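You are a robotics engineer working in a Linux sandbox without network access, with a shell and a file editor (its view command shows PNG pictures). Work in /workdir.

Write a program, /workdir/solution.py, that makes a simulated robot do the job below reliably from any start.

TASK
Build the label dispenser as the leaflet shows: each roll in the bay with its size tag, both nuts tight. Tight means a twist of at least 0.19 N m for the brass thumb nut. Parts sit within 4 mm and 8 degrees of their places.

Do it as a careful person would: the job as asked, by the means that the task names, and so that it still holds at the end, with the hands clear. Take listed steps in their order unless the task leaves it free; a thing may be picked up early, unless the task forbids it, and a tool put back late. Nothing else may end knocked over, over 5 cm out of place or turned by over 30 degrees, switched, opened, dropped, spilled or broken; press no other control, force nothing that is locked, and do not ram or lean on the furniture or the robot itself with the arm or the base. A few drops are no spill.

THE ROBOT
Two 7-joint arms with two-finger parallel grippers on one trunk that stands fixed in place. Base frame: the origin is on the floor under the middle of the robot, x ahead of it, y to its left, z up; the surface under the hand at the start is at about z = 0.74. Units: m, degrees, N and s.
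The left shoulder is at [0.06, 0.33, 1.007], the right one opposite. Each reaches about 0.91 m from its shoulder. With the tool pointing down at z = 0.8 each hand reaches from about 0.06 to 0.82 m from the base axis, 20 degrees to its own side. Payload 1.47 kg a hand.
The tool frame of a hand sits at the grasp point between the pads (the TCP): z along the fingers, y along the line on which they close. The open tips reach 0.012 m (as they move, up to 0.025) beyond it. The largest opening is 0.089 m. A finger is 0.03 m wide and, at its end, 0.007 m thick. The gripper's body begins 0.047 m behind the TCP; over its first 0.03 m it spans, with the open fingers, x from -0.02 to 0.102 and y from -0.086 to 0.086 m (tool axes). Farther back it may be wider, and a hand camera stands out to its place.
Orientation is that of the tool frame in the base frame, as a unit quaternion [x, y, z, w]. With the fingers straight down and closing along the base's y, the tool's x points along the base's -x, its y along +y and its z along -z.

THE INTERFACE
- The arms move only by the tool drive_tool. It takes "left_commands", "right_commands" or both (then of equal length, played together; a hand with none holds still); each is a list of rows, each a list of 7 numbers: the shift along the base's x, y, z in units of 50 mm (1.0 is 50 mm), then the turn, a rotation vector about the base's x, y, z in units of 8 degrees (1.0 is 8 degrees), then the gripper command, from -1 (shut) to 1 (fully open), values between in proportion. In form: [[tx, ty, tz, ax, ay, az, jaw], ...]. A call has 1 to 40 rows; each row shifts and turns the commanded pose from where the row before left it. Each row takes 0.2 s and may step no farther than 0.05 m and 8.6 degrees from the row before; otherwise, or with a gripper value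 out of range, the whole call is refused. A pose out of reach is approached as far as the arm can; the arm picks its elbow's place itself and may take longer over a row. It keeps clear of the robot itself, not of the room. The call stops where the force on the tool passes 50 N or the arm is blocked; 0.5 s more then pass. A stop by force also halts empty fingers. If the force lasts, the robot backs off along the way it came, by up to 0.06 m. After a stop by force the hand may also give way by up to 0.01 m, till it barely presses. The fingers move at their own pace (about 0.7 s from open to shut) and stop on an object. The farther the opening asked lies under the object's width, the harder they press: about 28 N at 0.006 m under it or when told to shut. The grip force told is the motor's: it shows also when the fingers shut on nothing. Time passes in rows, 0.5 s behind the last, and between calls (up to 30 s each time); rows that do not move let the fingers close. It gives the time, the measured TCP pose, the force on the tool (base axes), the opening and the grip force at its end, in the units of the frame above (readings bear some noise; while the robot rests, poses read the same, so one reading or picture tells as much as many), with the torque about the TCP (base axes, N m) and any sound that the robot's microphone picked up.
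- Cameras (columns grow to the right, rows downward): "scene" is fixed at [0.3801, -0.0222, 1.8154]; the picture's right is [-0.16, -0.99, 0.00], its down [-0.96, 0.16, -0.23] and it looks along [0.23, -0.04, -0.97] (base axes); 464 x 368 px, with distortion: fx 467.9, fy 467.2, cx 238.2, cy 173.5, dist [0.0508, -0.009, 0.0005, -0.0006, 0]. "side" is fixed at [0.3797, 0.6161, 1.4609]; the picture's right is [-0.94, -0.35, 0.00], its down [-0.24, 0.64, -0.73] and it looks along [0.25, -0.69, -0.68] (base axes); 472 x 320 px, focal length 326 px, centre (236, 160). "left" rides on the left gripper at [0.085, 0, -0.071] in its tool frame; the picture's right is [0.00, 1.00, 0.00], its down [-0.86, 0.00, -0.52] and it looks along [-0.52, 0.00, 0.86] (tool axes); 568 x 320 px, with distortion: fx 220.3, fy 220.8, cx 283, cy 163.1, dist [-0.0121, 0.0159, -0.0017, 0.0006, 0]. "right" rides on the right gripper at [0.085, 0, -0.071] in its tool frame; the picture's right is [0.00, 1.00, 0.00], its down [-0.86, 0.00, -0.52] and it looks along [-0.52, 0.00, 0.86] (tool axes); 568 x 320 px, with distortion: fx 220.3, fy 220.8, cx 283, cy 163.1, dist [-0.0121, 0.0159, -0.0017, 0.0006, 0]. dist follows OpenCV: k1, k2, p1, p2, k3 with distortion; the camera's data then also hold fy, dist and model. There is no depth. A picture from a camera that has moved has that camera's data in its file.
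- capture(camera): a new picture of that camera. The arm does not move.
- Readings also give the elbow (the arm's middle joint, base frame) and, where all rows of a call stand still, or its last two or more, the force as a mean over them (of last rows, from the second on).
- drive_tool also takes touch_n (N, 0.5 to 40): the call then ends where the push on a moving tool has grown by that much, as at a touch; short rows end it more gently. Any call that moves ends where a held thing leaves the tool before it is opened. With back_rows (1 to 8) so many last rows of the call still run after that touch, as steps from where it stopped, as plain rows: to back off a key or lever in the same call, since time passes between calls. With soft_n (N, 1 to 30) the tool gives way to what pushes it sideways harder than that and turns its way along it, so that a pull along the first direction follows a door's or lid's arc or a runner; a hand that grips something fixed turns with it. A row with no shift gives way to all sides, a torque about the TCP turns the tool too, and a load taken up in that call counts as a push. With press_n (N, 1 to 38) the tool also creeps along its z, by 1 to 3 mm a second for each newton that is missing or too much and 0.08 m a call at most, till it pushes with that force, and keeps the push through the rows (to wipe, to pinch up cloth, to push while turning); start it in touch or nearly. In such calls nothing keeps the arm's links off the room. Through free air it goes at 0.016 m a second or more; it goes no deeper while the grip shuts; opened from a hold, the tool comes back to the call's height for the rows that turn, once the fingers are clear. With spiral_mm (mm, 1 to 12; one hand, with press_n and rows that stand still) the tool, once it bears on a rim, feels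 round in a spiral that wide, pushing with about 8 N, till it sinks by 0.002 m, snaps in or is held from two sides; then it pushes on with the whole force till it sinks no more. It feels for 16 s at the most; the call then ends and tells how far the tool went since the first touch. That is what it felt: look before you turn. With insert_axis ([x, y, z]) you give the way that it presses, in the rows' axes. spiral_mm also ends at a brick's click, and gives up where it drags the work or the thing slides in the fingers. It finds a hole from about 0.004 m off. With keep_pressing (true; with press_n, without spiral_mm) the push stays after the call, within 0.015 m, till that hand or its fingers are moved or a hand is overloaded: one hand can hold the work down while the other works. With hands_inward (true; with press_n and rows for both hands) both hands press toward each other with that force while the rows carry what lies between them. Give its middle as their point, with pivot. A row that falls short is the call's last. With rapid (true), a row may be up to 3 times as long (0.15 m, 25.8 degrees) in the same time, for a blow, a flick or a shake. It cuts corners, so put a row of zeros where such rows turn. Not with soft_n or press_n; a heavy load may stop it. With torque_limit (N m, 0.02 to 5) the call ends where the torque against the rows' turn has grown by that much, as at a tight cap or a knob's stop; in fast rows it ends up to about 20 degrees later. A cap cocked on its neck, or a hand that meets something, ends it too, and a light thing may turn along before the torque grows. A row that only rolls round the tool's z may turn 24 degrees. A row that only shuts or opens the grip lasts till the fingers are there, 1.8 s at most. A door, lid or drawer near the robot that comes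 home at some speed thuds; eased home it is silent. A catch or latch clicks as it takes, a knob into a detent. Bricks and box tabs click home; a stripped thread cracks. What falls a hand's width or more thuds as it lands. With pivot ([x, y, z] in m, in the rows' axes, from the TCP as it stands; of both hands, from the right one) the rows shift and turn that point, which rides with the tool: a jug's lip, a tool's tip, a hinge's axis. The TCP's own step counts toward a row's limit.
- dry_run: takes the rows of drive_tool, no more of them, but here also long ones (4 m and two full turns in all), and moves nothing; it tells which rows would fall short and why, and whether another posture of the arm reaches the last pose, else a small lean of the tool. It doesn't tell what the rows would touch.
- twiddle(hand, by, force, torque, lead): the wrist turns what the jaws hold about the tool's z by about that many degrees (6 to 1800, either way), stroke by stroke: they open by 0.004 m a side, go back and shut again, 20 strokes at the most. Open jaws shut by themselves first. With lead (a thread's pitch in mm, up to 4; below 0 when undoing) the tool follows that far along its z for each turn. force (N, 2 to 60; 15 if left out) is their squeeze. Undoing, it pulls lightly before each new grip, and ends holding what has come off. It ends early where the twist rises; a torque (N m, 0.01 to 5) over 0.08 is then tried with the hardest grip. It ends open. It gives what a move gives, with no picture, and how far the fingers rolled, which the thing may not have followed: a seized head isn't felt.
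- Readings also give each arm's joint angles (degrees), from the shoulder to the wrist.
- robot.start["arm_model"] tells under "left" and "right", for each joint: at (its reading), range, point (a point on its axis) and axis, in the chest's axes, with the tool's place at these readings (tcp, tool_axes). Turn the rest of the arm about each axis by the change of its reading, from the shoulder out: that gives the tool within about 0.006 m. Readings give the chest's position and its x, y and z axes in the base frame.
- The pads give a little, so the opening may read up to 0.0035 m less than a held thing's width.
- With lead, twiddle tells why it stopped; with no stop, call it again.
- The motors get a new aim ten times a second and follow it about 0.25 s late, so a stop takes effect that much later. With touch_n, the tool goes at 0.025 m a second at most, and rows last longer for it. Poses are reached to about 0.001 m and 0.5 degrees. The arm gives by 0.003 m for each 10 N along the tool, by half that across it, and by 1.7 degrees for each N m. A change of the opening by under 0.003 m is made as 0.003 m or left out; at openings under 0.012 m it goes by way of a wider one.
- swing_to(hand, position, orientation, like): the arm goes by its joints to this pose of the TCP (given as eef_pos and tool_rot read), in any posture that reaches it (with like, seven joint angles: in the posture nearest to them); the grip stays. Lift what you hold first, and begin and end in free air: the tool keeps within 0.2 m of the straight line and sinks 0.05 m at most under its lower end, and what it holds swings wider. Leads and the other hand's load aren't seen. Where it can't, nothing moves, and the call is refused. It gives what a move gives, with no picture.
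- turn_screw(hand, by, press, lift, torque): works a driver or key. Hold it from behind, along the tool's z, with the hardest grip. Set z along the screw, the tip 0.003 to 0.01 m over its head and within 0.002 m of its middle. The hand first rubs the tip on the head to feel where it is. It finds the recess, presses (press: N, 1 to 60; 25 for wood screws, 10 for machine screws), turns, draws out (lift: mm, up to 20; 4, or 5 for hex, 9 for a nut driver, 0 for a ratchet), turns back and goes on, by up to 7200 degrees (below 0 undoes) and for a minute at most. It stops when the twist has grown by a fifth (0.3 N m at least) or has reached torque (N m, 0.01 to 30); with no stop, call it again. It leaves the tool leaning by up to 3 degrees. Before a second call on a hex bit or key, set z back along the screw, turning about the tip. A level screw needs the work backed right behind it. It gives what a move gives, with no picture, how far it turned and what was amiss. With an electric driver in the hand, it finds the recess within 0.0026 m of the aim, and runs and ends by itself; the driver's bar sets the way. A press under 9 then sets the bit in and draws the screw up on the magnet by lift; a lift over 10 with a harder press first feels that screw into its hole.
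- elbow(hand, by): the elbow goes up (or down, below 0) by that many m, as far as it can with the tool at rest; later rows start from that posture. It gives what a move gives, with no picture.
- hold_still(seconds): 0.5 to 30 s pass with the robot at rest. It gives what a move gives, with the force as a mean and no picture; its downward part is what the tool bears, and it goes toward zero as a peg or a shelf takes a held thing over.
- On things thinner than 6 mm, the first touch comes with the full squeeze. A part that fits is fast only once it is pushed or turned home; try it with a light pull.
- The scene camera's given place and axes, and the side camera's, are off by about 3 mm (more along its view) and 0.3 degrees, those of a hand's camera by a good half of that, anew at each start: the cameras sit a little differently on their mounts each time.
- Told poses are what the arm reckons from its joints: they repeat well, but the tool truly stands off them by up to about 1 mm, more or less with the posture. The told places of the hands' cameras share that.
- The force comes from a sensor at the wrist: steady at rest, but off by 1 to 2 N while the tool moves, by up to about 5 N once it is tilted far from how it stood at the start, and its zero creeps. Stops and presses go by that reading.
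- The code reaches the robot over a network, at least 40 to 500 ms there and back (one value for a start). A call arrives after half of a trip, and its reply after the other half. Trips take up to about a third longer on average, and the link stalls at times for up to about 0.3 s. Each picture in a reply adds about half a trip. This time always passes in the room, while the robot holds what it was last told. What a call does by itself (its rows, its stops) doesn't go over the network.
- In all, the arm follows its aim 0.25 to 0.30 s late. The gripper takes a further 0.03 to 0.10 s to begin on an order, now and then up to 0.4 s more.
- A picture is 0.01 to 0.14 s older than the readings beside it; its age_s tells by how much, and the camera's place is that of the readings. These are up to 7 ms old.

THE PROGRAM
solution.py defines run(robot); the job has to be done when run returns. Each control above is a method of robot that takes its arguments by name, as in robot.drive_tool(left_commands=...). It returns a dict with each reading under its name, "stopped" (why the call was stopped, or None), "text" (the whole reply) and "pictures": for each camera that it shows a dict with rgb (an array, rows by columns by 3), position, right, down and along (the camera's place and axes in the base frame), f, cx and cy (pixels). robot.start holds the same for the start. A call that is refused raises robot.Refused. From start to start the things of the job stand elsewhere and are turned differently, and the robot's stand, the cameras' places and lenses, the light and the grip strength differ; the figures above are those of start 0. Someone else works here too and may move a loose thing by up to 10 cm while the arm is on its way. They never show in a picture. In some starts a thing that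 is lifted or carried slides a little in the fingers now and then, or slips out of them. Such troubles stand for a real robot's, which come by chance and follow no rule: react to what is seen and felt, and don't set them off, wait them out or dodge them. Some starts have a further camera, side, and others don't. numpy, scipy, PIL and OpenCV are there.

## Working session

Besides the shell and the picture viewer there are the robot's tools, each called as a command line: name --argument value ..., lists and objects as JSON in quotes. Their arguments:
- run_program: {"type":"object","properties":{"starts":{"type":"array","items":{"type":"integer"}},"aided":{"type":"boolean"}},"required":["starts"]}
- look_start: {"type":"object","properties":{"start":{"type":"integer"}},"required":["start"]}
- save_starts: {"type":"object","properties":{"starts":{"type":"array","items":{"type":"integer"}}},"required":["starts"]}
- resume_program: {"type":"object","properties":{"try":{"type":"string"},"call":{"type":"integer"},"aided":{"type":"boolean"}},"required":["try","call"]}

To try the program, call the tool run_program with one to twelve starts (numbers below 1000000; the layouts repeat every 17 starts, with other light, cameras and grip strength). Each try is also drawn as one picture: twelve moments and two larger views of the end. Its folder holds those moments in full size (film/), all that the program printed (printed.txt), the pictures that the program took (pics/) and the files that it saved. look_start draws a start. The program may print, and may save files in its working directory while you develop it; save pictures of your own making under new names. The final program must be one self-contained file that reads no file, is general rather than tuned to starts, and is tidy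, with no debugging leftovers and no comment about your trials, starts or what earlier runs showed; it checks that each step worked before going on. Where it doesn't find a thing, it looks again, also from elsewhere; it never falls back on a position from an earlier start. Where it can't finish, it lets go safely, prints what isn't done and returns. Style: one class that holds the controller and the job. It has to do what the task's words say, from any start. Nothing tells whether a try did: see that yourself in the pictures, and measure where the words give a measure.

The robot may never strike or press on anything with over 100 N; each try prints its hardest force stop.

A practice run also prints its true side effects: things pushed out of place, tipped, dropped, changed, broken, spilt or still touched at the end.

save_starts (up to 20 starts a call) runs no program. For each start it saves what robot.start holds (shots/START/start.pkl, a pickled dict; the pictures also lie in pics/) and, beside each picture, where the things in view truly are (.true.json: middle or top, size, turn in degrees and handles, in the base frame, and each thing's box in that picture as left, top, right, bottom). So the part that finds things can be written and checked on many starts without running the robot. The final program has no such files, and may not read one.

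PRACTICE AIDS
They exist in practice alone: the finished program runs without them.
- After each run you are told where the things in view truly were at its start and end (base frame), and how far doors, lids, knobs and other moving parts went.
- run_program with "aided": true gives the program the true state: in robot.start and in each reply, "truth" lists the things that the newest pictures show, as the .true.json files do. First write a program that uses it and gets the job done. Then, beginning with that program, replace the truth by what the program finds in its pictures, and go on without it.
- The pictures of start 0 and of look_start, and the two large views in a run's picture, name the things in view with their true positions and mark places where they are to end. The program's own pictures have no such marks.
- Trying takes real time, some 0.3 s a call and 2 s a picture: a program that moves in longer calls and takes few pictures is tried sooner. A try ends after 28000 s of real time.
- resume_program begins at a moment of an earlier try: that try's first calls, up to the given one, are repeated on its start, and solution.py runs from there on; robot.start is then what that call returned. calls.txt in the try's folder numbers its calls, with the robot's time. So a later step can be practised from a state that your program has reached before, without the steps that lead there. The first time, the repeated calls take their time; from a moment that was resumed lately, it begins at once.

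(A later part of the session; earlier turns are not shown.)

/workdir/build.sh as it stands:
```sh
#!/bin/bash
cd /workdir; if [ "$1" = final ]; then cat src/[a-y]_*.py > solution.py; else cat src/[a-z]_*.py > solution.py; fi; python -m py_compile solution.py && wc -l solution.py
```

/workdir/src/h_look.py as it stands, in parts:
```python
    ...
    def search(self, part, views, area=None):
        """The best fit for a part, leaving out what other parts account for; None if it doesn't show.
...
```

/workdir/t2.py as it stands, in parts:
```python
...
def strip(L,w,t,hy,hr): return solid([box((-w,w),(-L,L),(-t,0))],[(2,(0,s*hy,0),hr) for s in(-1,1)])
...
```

run_program --starts '[196,187,204,205,206,207]'

```text
start 196: the program ran to its end; ended at 1675 s after 850 calls; force stops 0; side effects: none; picture: runs/031_start196/film.png
truly, at the start (base frame, m): dispenser base middle [0.65, -0.1, 0.762], turned -90.0 degrees; notched cheek middle [0.535, -0.3, 0.775], turned -90.0 degrees; notched cheek middle [0.535, -0.345, 0.775], turned -90.0 degrees; roll divider middle [0.685, -0.3, 0.775], turned -90.0 degrees; roll divider middle [0.685, -0.345, 0.775], turned -90.0 degrees; roll divider middle [0.685, -0.39, 0.775], turned -90.0 degrees; bed roller middle [0.61, -0.445, 0.764], turned 0.0 degrees; bed roller middle [0.61, -0.495, 0.764], turned 0.0 degrees; small size roll middle [0.62, 0.25, 0.78], turned -90.0 degrees; small size tag middle [0.535, 0.163, 0.764], turned -90.0 degrees; medium size roll middle [0.725, 0.14, 0.786], turned -90.0 degrees; medium size tag middle [0.535, 0.291, 0.764], turned -90.0 degrees; large size roll middle [0.62, 0.14, 0.784], turned -90.0 degrees; large size tag middle [0.535, 0.099, 0.764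], turned -90.0 degrees; extra large size roll middle [0.725, 0.25, 0.782], turned -90.0 degrees; extra large size tag middle [0.535, 0.227, 0.764], turned -90.0 degrees
truly, at the end (base frame, m): dispenser base middle [0.65, -0.1, 0.762], turned -90.0 degrees; notched cheek middle [0.683, -0.234, 0.775], turned -90.0 degrees; notched cheek middle [0.683, 0.034, 0.775], turned -90.0 degrees; roll divider middle [0.683, -0.033, 0.775], turned -90.0 degrees; roll divider middle [0.684, -0.1, 0.775], turned -90.0 degrees; roll divider middle [0.683, -0.167, 0.775], turned -90.0 degrees; bed roller middle [0.708, -0.099, 0.77], turned 90.0 degrees; bed roller middle [0.659, -0.099, 0.77], turned 90.0 degrees; small size roll middle [0.683, 0.0, 0.801], turned -90.0 degrees; small size tag middle [0.564, 0.0, 0.764], turned -90.0 degrees; medium size roll middle [0.683, -0.067, 0.808], turned -90.0 degrees; medium size tag middle [0.564, -0.066, 0.764], turned -90.0 degrees; large size roll middle [0.683, -0.133, 0.806], turned -90.0 degrees; large size tag middle [0.564, -0.133, 0.764], turned -90.0 degrees; extra large size roll middle [0.683, -0.201, 0.803], turned -90.0 degrees; extra large size tag middle [0.564, -0.2, 0.764], turned -90.0 degrees
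The dispenser is built.

start 187: the program ran to its end; ended at 1826 s after 816 calls; force stops 0; side effects: none; picture: runs/031_start187/film.png
truly, at the start (base frame, m): dispenser base middle [0.65, -0.1, 0.762], turned -90.0 degrees; notched cheek middle [0.535, -0.3, 0.775], turned -90.0 degrees; notched cheek middle [0.535, -0.345, 0.775], turned -90.0 degrees; roll divider middle [0.685, -0.3, 0.775], turned -90.0 degrees; roll divider middle [0.685, -0.345, 0.775], turned -90.0 degrees; roll divider middle [0.685, -0.39, 0.775], turned -90.0 degrees; bed roller middle [0.61, -0.445, 0.764], turned 0.0 degrees; bed roller middle [0.61, -0.495, 0.764], turned 0.0 degrees; small size roll middle [0.62, 0.25, 0.78], turned -90.0 degrees; small size tag middle [0.535, 0.163, 0.764], turned -90.0 degrees; medium size roll middle [0.725, 0.14, 0.786], turned -90.0 degrees; medium size tag middle [0.535, 0.291, 0.764], turned -90.0 degrees; large size roll middle [0.62, 0.14, 0.784], turned -90.0 degrees; large size tag middle [0.535, 0.099, 0.764], turned -90.0 degrees; extra large size roll middle [0.725, 0.25, 0.782], turned -90.0 degrees; extra large size tag middle [0.535, 0.227, 0.764], turned -90.0 degrees
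truly, at the end (base frame, m): dispenser base middle [0.65, -0.1, 0.762], turned -90.0 degrees; notched cheek middle [0.683, -0.234, 0.775], turned -90.0 degrees; notched cheek middle [0.683, 0.034, 0.775], turned -90.0 degrees; roll divider middle [0.683, -0.033, 0.775], turned -90.0 degrees; roll divider middle [0.683, -0.1, 0.775], turned -90.0 degrees; roll divider middle [0.683, -0.167, 0.775], turned -90.0 degrees; bed roller middle [0.708, -0.1, 0.77], turned 90.0 degrees; bed roller middle [0.658, -0.1, 0.77], turned 90.0 degrees; small size roll middle [0.683, 0.001, 0.801], turned -90.0 degrees; small size tag middle [0.564, 0.001, 0.764], turned -90.0 degrees; medium size roll middle [0.683, -0.066, 0.808], turned -90.0 degrees; medium size tag middle [0.564, -0.066, 0.764], turned -90.0 degrees; large size roll middle [0.683, -0.133, 0.806], turned -90.0 degrees; large size tag middle [0.564, -0.133, 0.764], turned -90.0 degrees; extra large size roll middle [0.683, -0.201, 0.803], turned -90.0 degrees; extra large size tag middle [0.564, -0.2, 0.764], turned -90.0 degrees
The dispenser is built.

start 204: the program ran to its end; ended at 1658 s after 871 calls; force stops 0; side effects: none; picture: runs/031_start204/film.png
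truly, at the start (base frame, m): dispenser base middle [0.65, -0.1, 0.762], turned -90.0 degrees; notched cheek middle [0.535, -0.3, 0.775], turned -90.0 degrees; notched cheek middle [0.535, -0.345, 0.775], turned -90.0 degrees; roll divider middle [0.685, -0.3, 0.775], turned -90.0 degrees; roll divider middle [0.685, -0.345, 0.775], turned -90.0 degrees; roll divider middle [0.685, -0.39, 0.775], turned -90.0 degrees; bed roller middle [0.61, -0.445, 0.764], turned 0.0 degrees; bed roller middle [0.61, -0.495, 0.764], turned 0.0 degrees; small size roll middle [0.62, 0.25, 0.78], turned -90.0 degrees; small size tag middle [0.535, 0.163, 0.764], turned -90.0 degrees; medium size roll middle [0.725, 0.14, 0.786], turned -90.0 degrees; medium size tag middle [0.535, 0.291, 0.764], turned -90.0 degrees; large size roll middle [0.62, 0.14, 0.784], turned -90.0 degrees; large size tag middle [0.535, 0.099, 0.764], turned -90.0 degrees; extra large size roll middle [0.725, 0.25, 0.782], turned -90.0 degrees; extra large size tag middle [0.535, 0.227, 0.764], turned -90.0 degrees
truly, at the end (base frame, m): dispenser base middle [0.65, -0.1, 0.762], turned -90.0 degrees; notched cheek middle [0.683, -0.234, 0.775], turned -90.0 degrees; notched cheek middle [0.683, 0.034, 0.775], turned -90.0 degrees; roll divider middle [0.683, -0.033, 0.775], turned -90.0 degrees; roll divider middle [0.683, -0.1, 0.775], turned -90.0 degrees; roll divider middle [0.683, -0.167, 0.775], turned -90.0 degrees; bed roller middle [0.708, -0.1, 0.77], turned 90.0 degrees; bed roller middle [0.658, -0.101, 0.77], turned 90.0 degrees; small size roll middle [0.683, 0.0, 0.801], turned -90.0 degrees; small size tag middle [0.564, 0.0, 0.764], turned -90.0 degrees; medium size roll middle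 [0.683, -0.067, 0.808], turned -90.0 degrees; medium size tag middle [0.564, -0.066, 0.764], turned -90.0 degrees; large size roll middle [0.683, -0.133, 0.806], turned -90.0 degrees; large size tag middle [0.564, -0.133, 0.764], turned -90.0 degrees; extra large size roll middle [0.683, -0.201, 0.803], turned -90.0 degrees; extra large size tag middle [0.564, -0.201, 0.764], turned -90.0 degrees
Setback: stopped in row 7 (right hand): the held thing left the tool; the commanded pose is now the measured one.
Setback: stopped in row 4 (right hand): the held thing left the tool; the commanded pose is now the measured one.
The dispenser is built.

start 205: the program ran to its end; ended at 1773 s after 867 calls; force stops 0; side effects: none; picture: runs/031_start205/film.png
truly, at the start (base frame, m): dispenser base middle [0.6, -0.15, 0.762], turned -90.0 degrees; notched cheek middle [0.485, -0.35, 0.775], turned -90.0 degrees; notched cheek middle [0.485, -0.395, 0.775], turned -90.0 degrees; roll divider middle [0.635, -0.35, 0.775], turned -90.0 degrees; roll divider middle [0.635, -0.395, 0.775], turned -90.0 degrees; roll divider middle [0.635, -0.44, 0.775], turned -90.0 degrees; bed roller middle [0.56, -0.495, 0.764], turned 0.0 degrees; bed roller middle [0.56, -0.545, 0.764], turned 0.0 degrees; small size roll middle [0.57, 0.2, 0.78], turned -90.0 degrees; small size tag middle [0.485, 0.113, 0.764], turned -90.0 degrees; medium size roll middle [0.675, 0.09, 0.786], turned -90.0 degrees; medium size tag middle [0.485, 0.241, 0.764], turned -90.0 degrees; large size roll middle [0.57, 0.09, 0.784], turned -90.0 degrees; large size tag middle [0.485, 0.049, 0.764], turned -90.0 degrees; extra large size roll middle [0.675, 0.2, 0.782], turned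 -90.0 degrees; extra large size tag middle [0.485, 0.177, 0.764], turned -90.0 degrees
truly, at the end (base frame, m): dispenser base middle [0.6, -0.15, 0.762], turned -90.0 degrees; notched cheek middle [0.632, -0.284, 0.775], turned -90.0 degrees; notched cheek middle [0.633, -0.016, 0.775], turned -90.0 degrees; roll divider middle [0.632, -0.083, 0.775], turned -90.0 degrees; roll divider middle [0.633, -0.15, 0.775], turned -90.0 degrees; roll divider middle [0.632, -0.217, 0.775], turned -90.0 degrees; bed roller middle [0.657, -0.15, 0.77], turned 90.0 degrees; bed roller middle [0.608, -0.149, 0.77], turned 90.0 degrees; small size roll middle [0.633, -0.05, 0.801], turned -90.0 degrees; small size tag middle [0.514, -0.05, 0.764], turned -90.0 degrees; medium size roll middle [0.633, -0.116, 0.808], turned -90.0 degrees; medium size tag middle [0.514, -0.116, 0.764], turned -90.0 degrees; large size roll middle [0.633, -0.183, 0.806], turned -90.0 degrees; large size tag middle [0.514, -0.183, 0.764], turned -90.0 degrees; extra large size roll middle [0.632, -0.251, 0.803], turned -90.0 degrees; extra large size tag middle [0.513, -0.25, 0.764], turned -90.0 degrees
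Setback: stopped in row 6 (right hand): the held thing left the tool; the commanded pose is now the measured one.
The dispenser is built.

start 206: the program ran to its end; ended at 1707 s after 813 calls; force stops 0; side effects: none; picture: runs/031_start206/film.png
truly, at the start (base frame, m): dispenser base middle [0.65, -0.05, 0.762], turned -90.0 degrees; notched cheek middle [0.535, -0.25, 0.775], turned -90.0 degrees; notched cheek middle [0.535, -0.295, 0.775], turned -90.0 degrees; roll divider middle [0.685, -0.25, 0.775], turned -90.0 degrees; roll divider middle [0.685, -0.295, 0.775], turned -90.0 degrees; roll divider middle [0.685, -0.34, 0.775], turned -90.0 degrees; bed roller middle [0.61, -0.395, 0.764], turned 0.0 degrees; bed roller middle [0.61, -0.445, 0.764], turned 0.0 degrees; small size roll middle [0.62, 0.3, 0.78], turned -90.0 degrees; small size tag middle [0.535, 0.213, 0.764], turned -90.0 degrees; medium size roll middle [0.725, 0.19, 0.786], turned -90.0 degrees; medium size tag middle [0.535, 0.341, 0.764], turned -90.0 degrees; large size roll middle [0.62, 0.19, 0.784], turned -90.0 degrees; large size tag middle [0.535, 0.149, 0.764], turned -90.0 degrees; extra large size roll middle [0.725, 0.3, 0.782], turned -90.0 degrees; extra large size tag middle [0.535, 0.277, 0.764], turned -90.0 degrees
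truly, at the end (base frame, m): dispenser base middle [0.65, -0.05, 0.762], turned -90.0 degrees; notched cheek middle [0.683, 0.084, 0.775], turned -90.0 degrees; notched cheek middle [0.683, -0.184, 0.775], turned -90.0 degrees; roll divider middle [0.683, 0.017, 0.775], turned -90.0 degrees; roll divider middle [0.683, -0.117, 0.775], turned -90.0 degrees; roll divider middle [0.683, -0.049, 0.775], turned -90.0 degrees; bed roller middle [0.708, -0.05, 0.77], turned 90.0 degrees; bed roller middle [0.658, -0.051, 0.77], turned 90.0 degrees; small size roll middle [0.683, 0.051, 0.801], turned -90.0 degrees; small size tag middle [0.564, 0.051, 0.764], turned -90.0 degrees; medium size roll middle [0.683, -0.016, 0.808], turned -90.0 degrees; medium size tag middle [0.564, -0.016, 0.764], turned -90.0 degrees; large size roll middle [0.683, -0.083, 0.806], turned -90.0 degrees; large size tag middle [0.564, -0.083, 0.764], turned -90.0 degrees; extra large size roll middle [0.683, -0.151, 0.803], turned -90.0 degrees; extra large size tag middle [0.564, -0.151, 0.764], turned -90.0 degrees
The dispenser is built.

start 207: the program ran to its end; ended at 1899 s after 919 calls; force stops 0; side effects: none; picture: runs/031_start207/film.png
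truly, at the start (base frame, m): dispenser base middle [0.5, -0.05, 0.762], turned -90.0 degrees; notched cheek middle [0.385, -0.25, 0.775], turned -90.0 degrees; notched cheek middle [0.385, -0.295, 0.775], turned -90.0 degrees; roll divider middle [0.535, -0.25, 0.775], turned -90.0 degrees; roll divider middle [0.535, -0.295, 0.775], turned -90.0 degrees; roll divider middle [0.535, -0.34, 0.775], turned -90.0 degrees; bed roller middle [0.46, -0.395, 0.764], turned 0.0 degrees; bed roller middle [0.46, -0.445, 0.764], turned 0.0 degrees; small size roll middle [0.47, 0.3, 0.78], turned -90.0 degrees; small size tag middle [0.385, 0.213, 0.764], turned -90.0 degrees; medium size roll middle [0.575, 0.19, 0.786], turned -90.0 degrees; medium size tag middle [0.385, 0.341, 0.764], turned -90.0 degrees; large size roll middle [0.47, 0.19, 0.784], turned -90.0 degrees; large size tag middle [0.385, 0.149, 0.764], turned -90.0 degrees; extra large size roll middle [0.575, 0.3, 0.782], turned -90.0 degrees; extra large size tag middle [0.385, 0.277, 0.764], turned -90.0 degrees
truly, at the end (base frame, m): dispenser base middle [0.5, -0.05, 0.762], turned -90.0 degrees; notched cheek middle [0.533, 0.084, 0.775], turned -90.0 degrees; notched cheek middle [0.533, -0.184, 0.775], turned -90.0 degrees; roll divider middle [0.532, 0.017, 0.775], turned -90.0 degrees; roll divider middle [0.533, -0.117, 0.775], turned -90.0 degrees; roll divider middle [0.533, -0.05, 0.775], turned -90.0 degrees; bed roller middle [0.557, -0.05, 0.77], turned 90.0 degrees; bed roller middle [0.508, -0.05, 0.77], turned 90.0 degrees; small size roll middle [0.533, 0.051, 0.801], turned -90.0 degrees; small size tag middle [0.414, 0.051, 0.764], turned -90.0 degrees; medium size roll middle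 [0.533, -0.017, 0.808], turned -90.0 degrees; medium size tag middle [0.413, -0.016, 0.764], turned -90.0 degrees; large size roll middle [0.533, -0.085, 0.806], turned -90.0 degrees; large size tag middle [0.414, -0.084, 0.764], turned -90.0 degrees; extra large size roll middle [0.533, -0.15, 0.803], turned -90.0 degrees; extra large size tag middle [0.414, -0.151, 0.764], turned -90.0 degrees
Setback: the XL tag does not go into its seat.
Setback: stopped in row 4 (left hand): the held thing left the tool; the commanded pose is now the measured one.
Setback: stopped in row 7 (left hand): the held thing left the tool; the commanded pose is now the measured one.
The dispenser is built.
```

```bash
cd /workdir && for r in 196 187 204 205 206 207; do echo == $r; python - <<E
import re
L=open('runs/031_start$r/log.txt').read().split('\n')
out=[];w=None;name=''
for i,l in enumerate(L):
    if '=====' in l: name=l.split('=====')[1].strip()
    if 'clasped' in l and 'True' in l:
        before=[x for x in L[max(0,i-8):i] if 'weight' in x][-1].split()[-1]
        after=[x for x in L[i+1:i+4] if 'weight' in x]
        m=re.search(r'\} (.*)',l).group(1)
        print(' ',name.ljust(10),'dw %s'%('%.1f'%(float(after[0].split()[-1])-float(before)) if after else '--'),m)
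E
done
```

```text
== 196
  0 cheek    dw 0.1 [-0.1  0.1 -0.1] mm [0. 0. 0.] deg [0.2, 0.8, 0.2] [-0.02, 0.06, -0.03]
  1 cheek    dw 0.2 [0.  0.1 0. ] mm [0.1 0.1 0. ] deg [0.4, 0.4, 0.3] [0.0, 0.04, 0.02]
  4 divider  dw 0.2 [ 0.   0.  -0.1] mm [ 0.3  0.5 -0. ] deg [-0.1, 0.1, 0.5] [-0.02, 0.0, 0.0]
  5 divider  dw 0.1 [0.1 0.1 0.1] mm [0. 0. 0.] deg [-0.1, 0.4, 0.4] [-0.04, -0.01, 0.01]
  6 divider  dw 0.5 [ 0.  -0.3  0.1] mm [-0.1 -0.   0.1] deg [-0.5, -0.6, 0.5] [-0.1, -0.05, 0.04]
  11 XL tag  dw -0.1 [ 0.  -0.1  0.1] mm [0. 0. 0.] deg [1.0, 1.1, -0.4] [-0.19, 0.12, -0.05]
  12 L tag   dw 0.6 [0.6 0.2 0. ] mm [-0.4  0.2 -0. ] deg [0.1, -0.1, 1.2] [0.0, -0.1, -0.01]
  13 M tag   dw 0.3 [-0.7  0.1 -0.3] mm [0.1 0.1 0. ] deg [0.2, 0.8, -0.6] [-0.11, 0.16, -0.01]
  14 S tag   dw 0.3 [ 0.   0.  -0.1] mm [ 0.1 -0.1  0. ] deg [1.1, 1.0, -0.7] [-0.13, 0.14, -0.01]
== 187
  0 cheek    dw 0.4 [ 0.  -0.1  0.1] mm [ 0.  -0.  -0.1] deg [-0.2, -0.5, 0.2] [0.06, -0.03, 0.02]
  1 cheek    dw 0.3 [0.1 0.  0. ] mm [0. 0. 0.] deg [0.0, -0.2, 0.0] [0.0, 0.01, 0.01]
  4 divider  dw 0.4 [ 0.   0.1 -0.4] mm [-0.   0.   0.1] deg [0.0, -0.3, -0.1] [0.06, -0.03, 0.04]
  5 divider  dw 0.2 [0.1 0.3 0.1] mm [0. 0. 0.] deg [0.2, 0.7, -0.4] [0.08, 0.04, 0.03]
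  6 divider  dw 0.3 [0.  0.  0.2] mm [-0.5 -0.1 -0. ] deg [0.3, -0.1, -0.7] [0.03, 0.03, 0.0]
  11 XL tag  dw 0.2 [0.  0.1 0.1] mm [0. 0. 0.] deg [0.7, -0.3, -0.7] [0.09, 0.11, 0.03]
  12 L tag   dw 0.1 [0.1 0.2 0.5] mm [-0.4 -0.1 -0.1] deg [1.3, -0.2, 0.5] [0.09, 0.13, 0.0]
  13 M tag   dw -0.1 [-0.5  0.  -0.3] mm [ 0.1  0.1 -0.5] deg [-1.5, -0.4, 0.5] [0.09, 0.05, -0.03]
  14 S tag   dw 0.2 [0.2 0.1 0.1] mm [0. 0. 0.] deg [1.3, -0.4, 0.7] [0.08, -0.06, -0.02]
== 204
  0 cheek    dw 0.5 [ 0.2 -0.1  0.2] mm [0. 0. 0.] deg [-0.2, -0.4, -0.3] [0.0, -0.07, -0.02]
  1 cheek    dw 0.4 [0.1 0.  0. ] mm [0. 0. 0.] deg [0.1, 0.0, -0.1] [0.0, 0.01, 0.0]
  4 divider  dw 0.2 [0.1 0.1 0.1] mm [-0.  -0.1  0. ] deg [0.4, 0.9, 0.3] [0.05, 0.04, -0.01]
  5 divider  dw -0.3 [0.  0.3 0. ] mm [0. 0. 0.] deg [0.0, 0.9, 0.3] [0.06, -0.02, 0.07]
  6 divider  dw 0.0 [-0.1  0.  -0.1] mm [ 0.5 -0.2  0. ] deg [-0.1, 0.2, -0.2] [-0.03, -0.02, 0.01]
  11 XL tag  dw -0.1 [ 0.  -0.1  0. ] mm [0. 0. 0.] deg [0.3, 0.2, -0.8] [0.01, 0.03, 0.02]
  12 L tag   dw 0.3 [ 0.  -0.1  0.9] mm [0.  0.  0.2] deg [0.1, 0.4, -0.5] [-0.05, -0.01, 0.0]
  13 M tag   dw 0.6 [-0.4  0.  -0.2] mm [0. 0. 0.] deg [-0.2, 1.3, 0.3] [-0.19, -0.01, 0.01]
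  14 S tag   dw -0.1 [0.5 0.7 0. ] mm [0. 0. 0.] deg [0.2, 1.0, 0.3] [-0.15, 0.01, 0.01]
== 205
  0 cheek    dw 0.0 [-0.1 -0.1 -0.1] mm [0. 0. 0.] deg [-0.1, -0.2, 0.1] [-0.01, 0.0, -0.03]
  1 cheek    dw 0.2 [0.1 0.  0.2] mm [-0.  -0.1 -0.3] deg [0.0, 0.3, 0.2] [-0.04, -0.05, 0.05]
  4 divider  dw 0.4 [0.2 0.2 0.1] mm [ 0.1 -0.  -0. ] deg [-0.1, 0.9, -0.2] [0.02, -0.02, 0.04]
  5 divider  dw 0.0 [ 0.  -0.1  0. ] mm [0. 0. 0.] deg [-0.3, -0.1, -0.1] [-0.01, -0.04, 0.01]
  6 divider  dw 0.2 [0.  0.3 0. ] mm [0. 0. 0.] deg [-0.2, 0.9, 0.1] [0.03, -0.04, 0.04]
  11 XL tag  dw 0.3 [ 0.  -0.1 -0.1] mm [-0.   0.  -1.1] deg [-0.2, 0.4, -0.1] [-0.04, -0.04, -0.08]
  12 L tag   dw -0.2 [ 0.   0.1 -0.1] mm [0. 0. 0.] deg [-0.3, 0.3, 0.0] [-0.04, -0.04, -0.03]
  13 M tag   dw 0.3 [0.4 0.  0.2] mm [ 0.  -0.   0.1] deg [1.1, -0.6, -0.4] [0.08, 0.06, -0.03]
  14 S tag   dw 0.1 [ 0.  -0.2  0.3] mm [ 0.5 -0.2 -0. ] deg [0.4, -0.6, 0.0] [0.05, 0.05, -0.04]
== 206
  0 cheek    dw 0.4 [-0.7 -0.7  0.2] mm [ 0.  -0.1 -0.1] deg [0.0, 0.1, 0.6] [0.03, 0.0, -0.04]
  1 cheek    dw 0.7 [-0.1  0.1  0. ] mm [0.  0.  0.1] deg [0.1, 0.1, 0.1] [0.02, 0.02, 0.01]
  4 divider  dw 0.0 [ 0.3 -0.3  0.2] mm [-0.1 -0.   0.1] deg [0.3, -1.2, 0.8] [-0.07, 0.03, 0.03]
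  5 divider  dw 0.2 [ 0.   0.1 -0.1] mm [0.  0.  0.1] deg [0.2, 0.1, -0.2] [-0.01, 0.03, 0.04]
  6 divider  dw -0.1 [-0.1  0.   0. ] mm [0. 0. 0.] deg [0.3, 0.3, 0.1] [-0.05, 0.04, 0.0]
  11 XL tag  dw 0.3 [0.  0.  0.1] mm [0. 0. 0.] deg [-0.2, 0.4, -0.4] [-0.06, -0.03, 0.02]
  12 L tag   dw 0.0 [ 0.3 -0.5  0.1] mm [-0.  -0.  -0.2] deg [-0.5, 0.3, -0.6] [-0.04, -0.01, -0.02]
  13 M tag   dw 0.3 [ 0.3 -0.1  1.2] mm [ 0.2  0.4 -0. ] deg [-0.1, 0.4, -0.4] [-0.04, -0.02, 0.01]
  14 S tag   dw 0.3 [ 0.1 -0.1  0.3] mm [0. 0. 0.] deg [-0.7, 0.3, -0.2] [-0.03, -0.02, 0.0]
== 207
  0 cheek    dw 0.4 [ 0.1 -0.1  0.2] mm [0. 0. 0.] deg [0.2, -0.5, 0.6] [0.0, 0.04, -0.03]
  1 cheek    dw 0.1 [0.1 0.  0.1] mm [ 0.1 -0.1  0. ] deg [0.0, 0.2, 0.3] [-0.01, -0.01, 0.0]
  4 divider  dw 0.6 [ 0.5  0.1 -0.4] mm [0. 0. 0.] deg [-0.2, -0.3, 0.3] [0.04, -0.03, -0.02]
  5 divider  dw 0.3 [-0.1  0.1 -0.2] mm [0. 0. 0.] deg [0.1, -0.3, 0.2] [0.04, 0.01, -0.02]
  6 divider  dw 0.2 [-0.1  0.1 -0.7] mm [0.  0.  0.2] deg [-0.1, -0.7, 0.3] [0.09, -0.02, -0.02]
  11 XL tag  dw 0.2 [0.1 0.1 0.1] mm [0. 0. 0.] deg [-0.1, -0.2, 0.3] [0.0, -0.17, 0.0]
  11 XL tag  dw 0.2 [0.2 0.  0.2] mm [0. 0. 0.] deg [0.3, -0.2, 0.4] [0.0, -0.18, -0.02]
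  12 L tag   dw 0.0 [0.1 0.  0.2] mm [0. 0. 0.] deg [-0.4, -0.2, 0.5] [-0.01, -0.12, 0.0]
  13 M tag   dw 0.2 [0. 0. 0.] mm [0. 0. 0.] deg [-0.2, -0.2, 0.4] [-0.02, -0.14, -0.01]
  14 S tag   dw -0.1 [-0.1  0.   0.1] mm [0. 0. 0.] deg [-1.3, -0.3, 0.4] [0.0, -0.11, -0.02]
```

```bash
cd /workdir && grep -h "torque grew" runs/031_*/log.txt | cut -c1-200; grep -B42 -A22 "does not go into" runs/031_start207/log.txt | cut -c1-220
```

```text
c434  p89  t 939 cpu 110      stop drive_tool left stopped in row 17 (left hand): the torque grew by the amount asked; th z62.6 F [ 0.3 -0.3  0.4] T [0.08, -0.02, 0.01] w24.8
c500  p98  t1209 cpu 118      stop drive_tool right stopped in row 16 (right hand): the torque grew by the amount asked; t z62.3 F [ 0.5 -0.2 -0.1] T [0.11, 0.13, -0.23] w24.8
c424  p90  t 795 cpu 116      stop drive_tool left stopped in row 9 (left hand): the torque grew by the amount asked; the z63.4 F [ 0.2  1.1 -0.1] T [-0.19, 0.06, -0.04] w24.8
c522  p102 t1155 cpu 179      stop drive_tool right stopped in row 3 (right hand): the torque grew by the amount asked; th z61.2 F [0.3 0.3 0.9] T [-0.03, -0.17, -0.06] w24.8
c455  p94  t 841 cpu 116      stop drive_tool left stopped in row 17 (left hand): the torque grew by the amount asked; th z61.8 F [0.8 1.  0.1] T [-0.08, 0.02, -0.17] w24.9
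c525  p103 t1098 cpu 123      stop drive_tool right stopped in row 3 (right hand): the torque grew by the amount asked; th z62.1 F [ 1.   0.5 -0.8] T [-0.07, 0.08, -0.16] w26.0
c452  p98  t 884 cpu 117      stop drive_tool right stopped in row 3 (right hand): the torque grew by the amount asked; th z66.0 F [0.1 2.4 0.3] T [-0.1, -0.03, 0.03] w25.2
c541  p110 t1224 cpu 166      stop drive_tool right stopped in row 20 (right hand): the torque grew by the amount asked; t z62.6 F [0.1 0.2 0. ] T [0.07, -0.07, -0.04] w24.9
c441  p93  t 909 cpu 115      stop drive_tool left stopped in row 11 (left hand): the torque grew by the amount asked; th z63.3 F [ 0.5  0.5 -0.5] T [-0.12, 0.01, -0.05] w24.8
c509  p102 t1181 cpu 122      stop drive_tool right stopped in row 13 (right hand): the torque grew by the amount asked; t z62.0 F [ 0.1 -1.1  0. ] T [0.25, 0.05, -0.01] w24.8
c409  p91  t 836 cpu 122      stop drive_tool left stopped in row 3 (left hand): the torque grew by the amount asked; the z65.1 F [-0.6  0.3  0.1] T [0.0, -0.11, 0.03] w26.0
c472  p100 t1097 cpu 129      stop drive_tool right stopped in row 4 (right hand): the torque grew by the amount asked; th z64.6 F [0.5 0.2 0.1] T [0.15, 0.06, -0.06] w24.8
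c421  p95  t 855 cpu 125   locate nut e0.89 c0.91 s1.1 [332.5 311.9 757. ] axis [ 0.2 -0.  10. ] moved 2.1
c421  p95  t 855 cpu 127   plan nut left 0.4 w26 o38 back0 tilt 0/0 at [ 0.  0. -2.]
c424  p95  t 865 cpu 127   weight -0.2
c425  p96  t 865 cpu 127   sight e0.91 c0.98 s0.5 [ 0. -0.  0.] mm [-0. -0.  0.] deg
c431  p96  t 877 cpu 127   clasped w25.5 off -0.5 {'yielding': np.False_} [ 0.  -0.1  0. ] mm [0. 0. 0.] deg [-0.4, -0.5, 0.5] [0.0, -0.11, 0.01]
c440  p98  t 893 cpu 128   hold 0.7 e0.88 c0.93 s0.8 [ 0.  -0.2 -0.6] mm [-0.  0. -0.] deg
c448  p98  t 904 cpu 128    short 1.5 F [-2.8  1.4  2.3]
c452  p100 t 908 cpu 128   sits True e0.82 c0.96 s1.2 [-0.3 -0.1  0. ] mm [-0.6 -0.1  0. ] deg
c463  p100 t 929 cpu 129      stop twiddle right None z67.6 F [-0.1 -0.7  0. ] T [0.1, -0.01, -0.02] w38.7
c463  p100 t 929 cpu 129          ['fingers rolled: 720.0'] [14.5, 4.9, 5.7, 140.9, -1.7, 34.5, 21.5]
c465  p100 t 980 cpu 129      stop twiddle right None z65.8 F [ 0.1 -0.9  0.1] T [0.12, 0.02, -0.02] w38.7
c465  p100 t 980 cpu 129          ['fingers rolled: 720.0'] [12.5, 5.0, 7.9, 141.3, -3.0, 33.7, 23.0]
c467  p100 t1031 cpu 129      stop twiddle right None z64.3 F [-0.1 -0.9  0. ] T [0.13, 0.0, -0.03] w39.3
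c467  p100 t1031 cpu 129          ['fingers rolled: 720.0'] [12.0, 5.1, 8.7, 141.5, -4.8, 33.3, 25.5]
c469  p100 t1082 cpu 129      stop twiddle right the twist at the wrist rose to the torque asked for z64.2 F [ 0.1 -1.   0. ] T [0.15, 0.02, -0.03] w38.0
c469  p100 t1082 cpu 129          ['fingers rolled: 20.0'] [13.3, 5.1, 7.3, 141.7, -4.1, 33.2, 48.7]
c472  p100 t1097 cpu 129      stop drive_tool right stopped in row 4 (right hand): the torque grew by the amount asked; th z64.6 F [0.5 0.2 0.1] T [0.15, 0.06, -0.06] w24.8
c479  p102 t1109 cpu 129   sits True e0.77 c0.82 s1.0 [0.2 0.6 0.4] mm [-1.5 -1.5 -0. ] deg
c479  p102 t1109 cpu 129 ===== 11 XL tag
c484  p104 t1118 cpu 130   locate XL tag e0.77 c0.85 s0.9 [385.4 277.1 763.9] axis [-0.1  0.1 10. ] moved 1.5
c484  p104 t1118 cpu 130   plan XL tag left 0.5 w3 o15 back0 tilt 0/0 at [0. 0. 0.]
c487  p104 t1126 cpu 130   weight -0.2
c488  p105 t1126 cpu 131   sight e0.87 c0.92 s0.5 [ 0.1  0.1 -0.1] mm [-0.  -0.   0.4] deg
c492  p105 t1137 cpu 131   clasped w2.7 off 0.3 {'yielding': np.True_} [0.1 0.1 0.1] mm [0. 0. 0.] deg [-0.1, -0.2, 0.3] [0.0, -0.17, 0.0]
c494  p105 t1140 cpu 131   weight -0.0
c504  p107 t1159 cpu 131   hold 1.9 e0.85 c0.70 s0.3 [ 0.4 -0.   1.8] mm [0. 0. 0.] deg
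c508  p107 t1164 cpu 131    short 14.6 F [-0.7 -0.6  1.3]
c511  p109 t1166 cpu 131   hold 0.4 e0.82 c0.67 s0.3 [ 0.3 -0.1 -0.3] mm [-0. -0. -0.] deg
c516  p109 t1172 cpu 131    short 14.1 F [-0.7 -0.3  0.3]
c517  p109 t1172 cpu 131      stop drive_tool left stopped in row 2 (left hand): it sank and bears again, or is held from z60.3 F [ 0.  -0.4  0.9] T [0.01, -0.12, 0.02] w2.7
c517  p109 t1180 cpu 131    ROUND short 14.3 [-1.1  1.8 14.3] mm [-1.4 -0.6 -0.8] deg t7 ['the left tool went since the first touch: [-0.0019, 0.0021, 0.0]']
c520  p111 t1181 cpu 132   hold 1.0 e0.84 c0.67 s0.5 [0.6 0.5 0.5] mm [ 0.  0. -0.] deg
c524  p111 t1187 cpu 132    short 14.4 F [-0.2  0.9  0.4]
c525  p111 t1187 cpu 132      stop drive_tool left stopped in row 2 (left hand): it sank and bears again, or is held from z59.6 F [-1.4 -0.6  0.2] T [0.0, -0.12, 0.01] w3.2
c525  p111 t1196 cpu 132    ROUND short 14.2 [ 2.5  0.8 14.2] mm [-0.7  0.3 -0. ] deg t10 ['the left tool went since the first touch: [0.0017, 0.0008, -0.0004]']
c528  p113 t1198 cpu 132   hold 1.9 e0.83 c0.50 s0.5 [-0.1 -0.4  1.7] mm [-0.   0.2 -0.1] deg
c534  p113 t1206 cpu 132    short 15.9 F [-1.1 -1.1  1.2]
c535  p113 t1223 cpu 132    ROUND short 14.7 [ 2.6  0.4 14.7] mm [0.5 0.3 0.3] deg t17 ['the left tool went since the first touch: [0.0016, -0.0002, -0.0011]']
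c538  p115 t1224 cpu 132   hold 1.2 e0.77 c0.50 s0.3 [-0.3 -0.   1.1] mm [ 0. -0.  0.] deg
c545  p115 t1234 cpu 132    short 15.5 F [-0.4 -0.4  0.8]
c546  p115 t1252 cpu 132    ROUND short 15.0 [-0.3 -1.1 15. ] mm [ 1.   0.4 -0.7] deg t17 ['the left tool went since the first touch: [-0.0003, -0.001, -0.0007]']
c550  p115 t1266 cpu 132    short 26.1 F [-1.5  0.3  3.6]
c552  p115 t1270 cpu 132   SETBACK <run_path>.Setback: the XL tag does not go into its seat | e0.81 c0.50 s0.3
c553  p115 t1272 cpu 133 ===== 11 XL tag
c558  p117 t1279 cpu 133   locate XL tag e0.79 c0.92 s1.0 [385.  276.3 769.1] axis [ 0.4 -0.1 10. ] moved 9.9
c558  p117 t1279 cpu 134   plan XL tag left 0.5 w3 o15 back0 tilt 0/0 at [0. 0. 0.]
c561  p117 t1287 cpu 134   weight -0.2
c562  p118 t1287 cpu 134   sight e0.86 c0.92 s0.6 [ 0.   0.4 -4.9] mm [-0.  -0.   0.2] deg
c566  p118 t1299 cpu 134   clasped w2.7 off -0.0 {'yielding': np.True_} [0.2 0.  0.2] mm [0. 0. 0.] deg [0.3, -0.2, 0.4] [0.0, -0.18, -0.02]
c568  p118 t1302 cpu 134   weight -0.0
c575  p120 t1312 cpu 134   hold 1.5 e0.66 c0.79 s0.5 [ 0.6 -0.5 -1.3] mm [-0. -0.  0.] deg
c582  p120 t1321 cpu 134    short 3.0 F [-2.   1.6  5.6]
c586  p122 t1326 cpu 135   sits True e0.92 c0.96 s1.1 [ 0.5 -0.1 -0.4] mm [ 0.6  0.2 -0.3] deg
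c586  p122 t1326 cpu 135 ===== 12 L tag
c591  p124 t1333 cpu 135   locate L tag e0.85 c0.98 s1.1 [384.1 148.9 764.5] axis [ 0.3 -0.  10. ] moved 1.6
c591  p124 t1333 cpu 135   plan L tag left 0.3 w3 o15 back0 tilt 0/0 at [0. 0. 0.]
c594  p124 t1340 cpu 135   weight -0.2
c595  p125 t1340 cpu 136   sight e0.97 c0.92 s0.6 [ 0.3  0.1 -0.1] mm [-0.  -0.   0.2] deg
c599  p125 t1350 cpu 136   clasped w2.7 off 0.2 {'yielding': np.True_} [0.1 0.  0.2] mm [0. 0. 0.] deg [-0.4, -0.2, 0.5] [-0.01, -0.12, 0.0]
c601  p125 t1354 cpu 136   weight -0.2
c608  p127 t1363 cpu 136   hold 1.6 e0.86 c0.78 s0.5 [ 0.8  0.6 -1.2] mm [-0. -0. -0.] deg
c618  p129 t1376 cpu 136   sits True e0.91 c0.93 s1.0 [ 0.5  0.2 -0.8] mm [ 0.5  0.  -0.3] deg
c618  p129 t1376 cpu 136 ===== 13 M tag
c624  p131 t1384 cpu 137   locate M tag e0.82 c0.95 s1.0 [384.5 341.  763.7] axis [ 0.1  0.  10. ] moved 1.4
c624  p131 t1384 cpu 137   plan M tag left 0.4 w3 o15 back0 tilt 0/0 at [0. 0. 0.]
```

```bash
cd /workdir && ./build.sh final && cp solution.py sol_final2.py && awk 'length>130' solution.py | wc -l; grep -n -i -E "open\(|pickle|truth|LOG\(|debug|start [0-9]|run [0-9]" solution.py | head; sed -n 1,32p solution.py; python -m pyflakes solution.py 2>/dev/null | head
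```

```text
2247 solution.py
0
21:# Colours are told apart in the plane of log(red / green) and log(green / blue).
280:    logs = np.log(smooth + 8)
292:        score += np.log(counts[tuple((casts + np.round(np.multiply(hue, 100)).astype(int) + 30).T)] + 1)
313:    logs = np.log(np.asarray(rgb, np.float32).mean(2) + 20)
"""Builds the label dispenser in the leaflet's order, with both arms.

The base and the parts are found by fitting solid models of them to the hand cameras' pictures.
For each part a grip is planned that suits both where it lies and its seat. Over the seat the
cameras measure how it sits in the fingers; then it is lowered by feel, let go and checked in new
pictures. The nuts are run down to a set twist, which is then tried. A part that has been moved
or has fallen is searched for and taken anew, if need be by way of the table or the other hand.
"""
from functools import cache
from itertools import product
from types import SimpleNamespace as Record

import cv2
import numpy as np
from scipy.spatial.transform import Rotation

MM = 1e-3
DEG = np.pi / 180
X, Y, Z = np.eye(3)

# Colours are told apart in the plane of log(red / green) and log(green / blue).
# Each paint fills a sector of it: angles in degrees, then least and greatest distance from grey.
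PAINTS = {'red': (-5, 33, .36, 2), 'orange': (34, 62, .6, 2), 'wood': (50, 70, .28, .58), 'brass': (62, 81, .58, 1.3),
          'yellow': (74, 92, .7, 2), 'green': (100, 148, .3, 2), 'blue': (200, 252, .29, 2)}
WOOD_HUE, TABLE_HUE = (.2, .37), (.02, .08)
COLOURS = [*PAINTS, 'black', 'dark', 'silver', 'print', 'tint', 'slate']


# ---------------------------------------------------------------- poses

def turn(axis, degrees):
    """Rotation matrix about a unit axis."""
```

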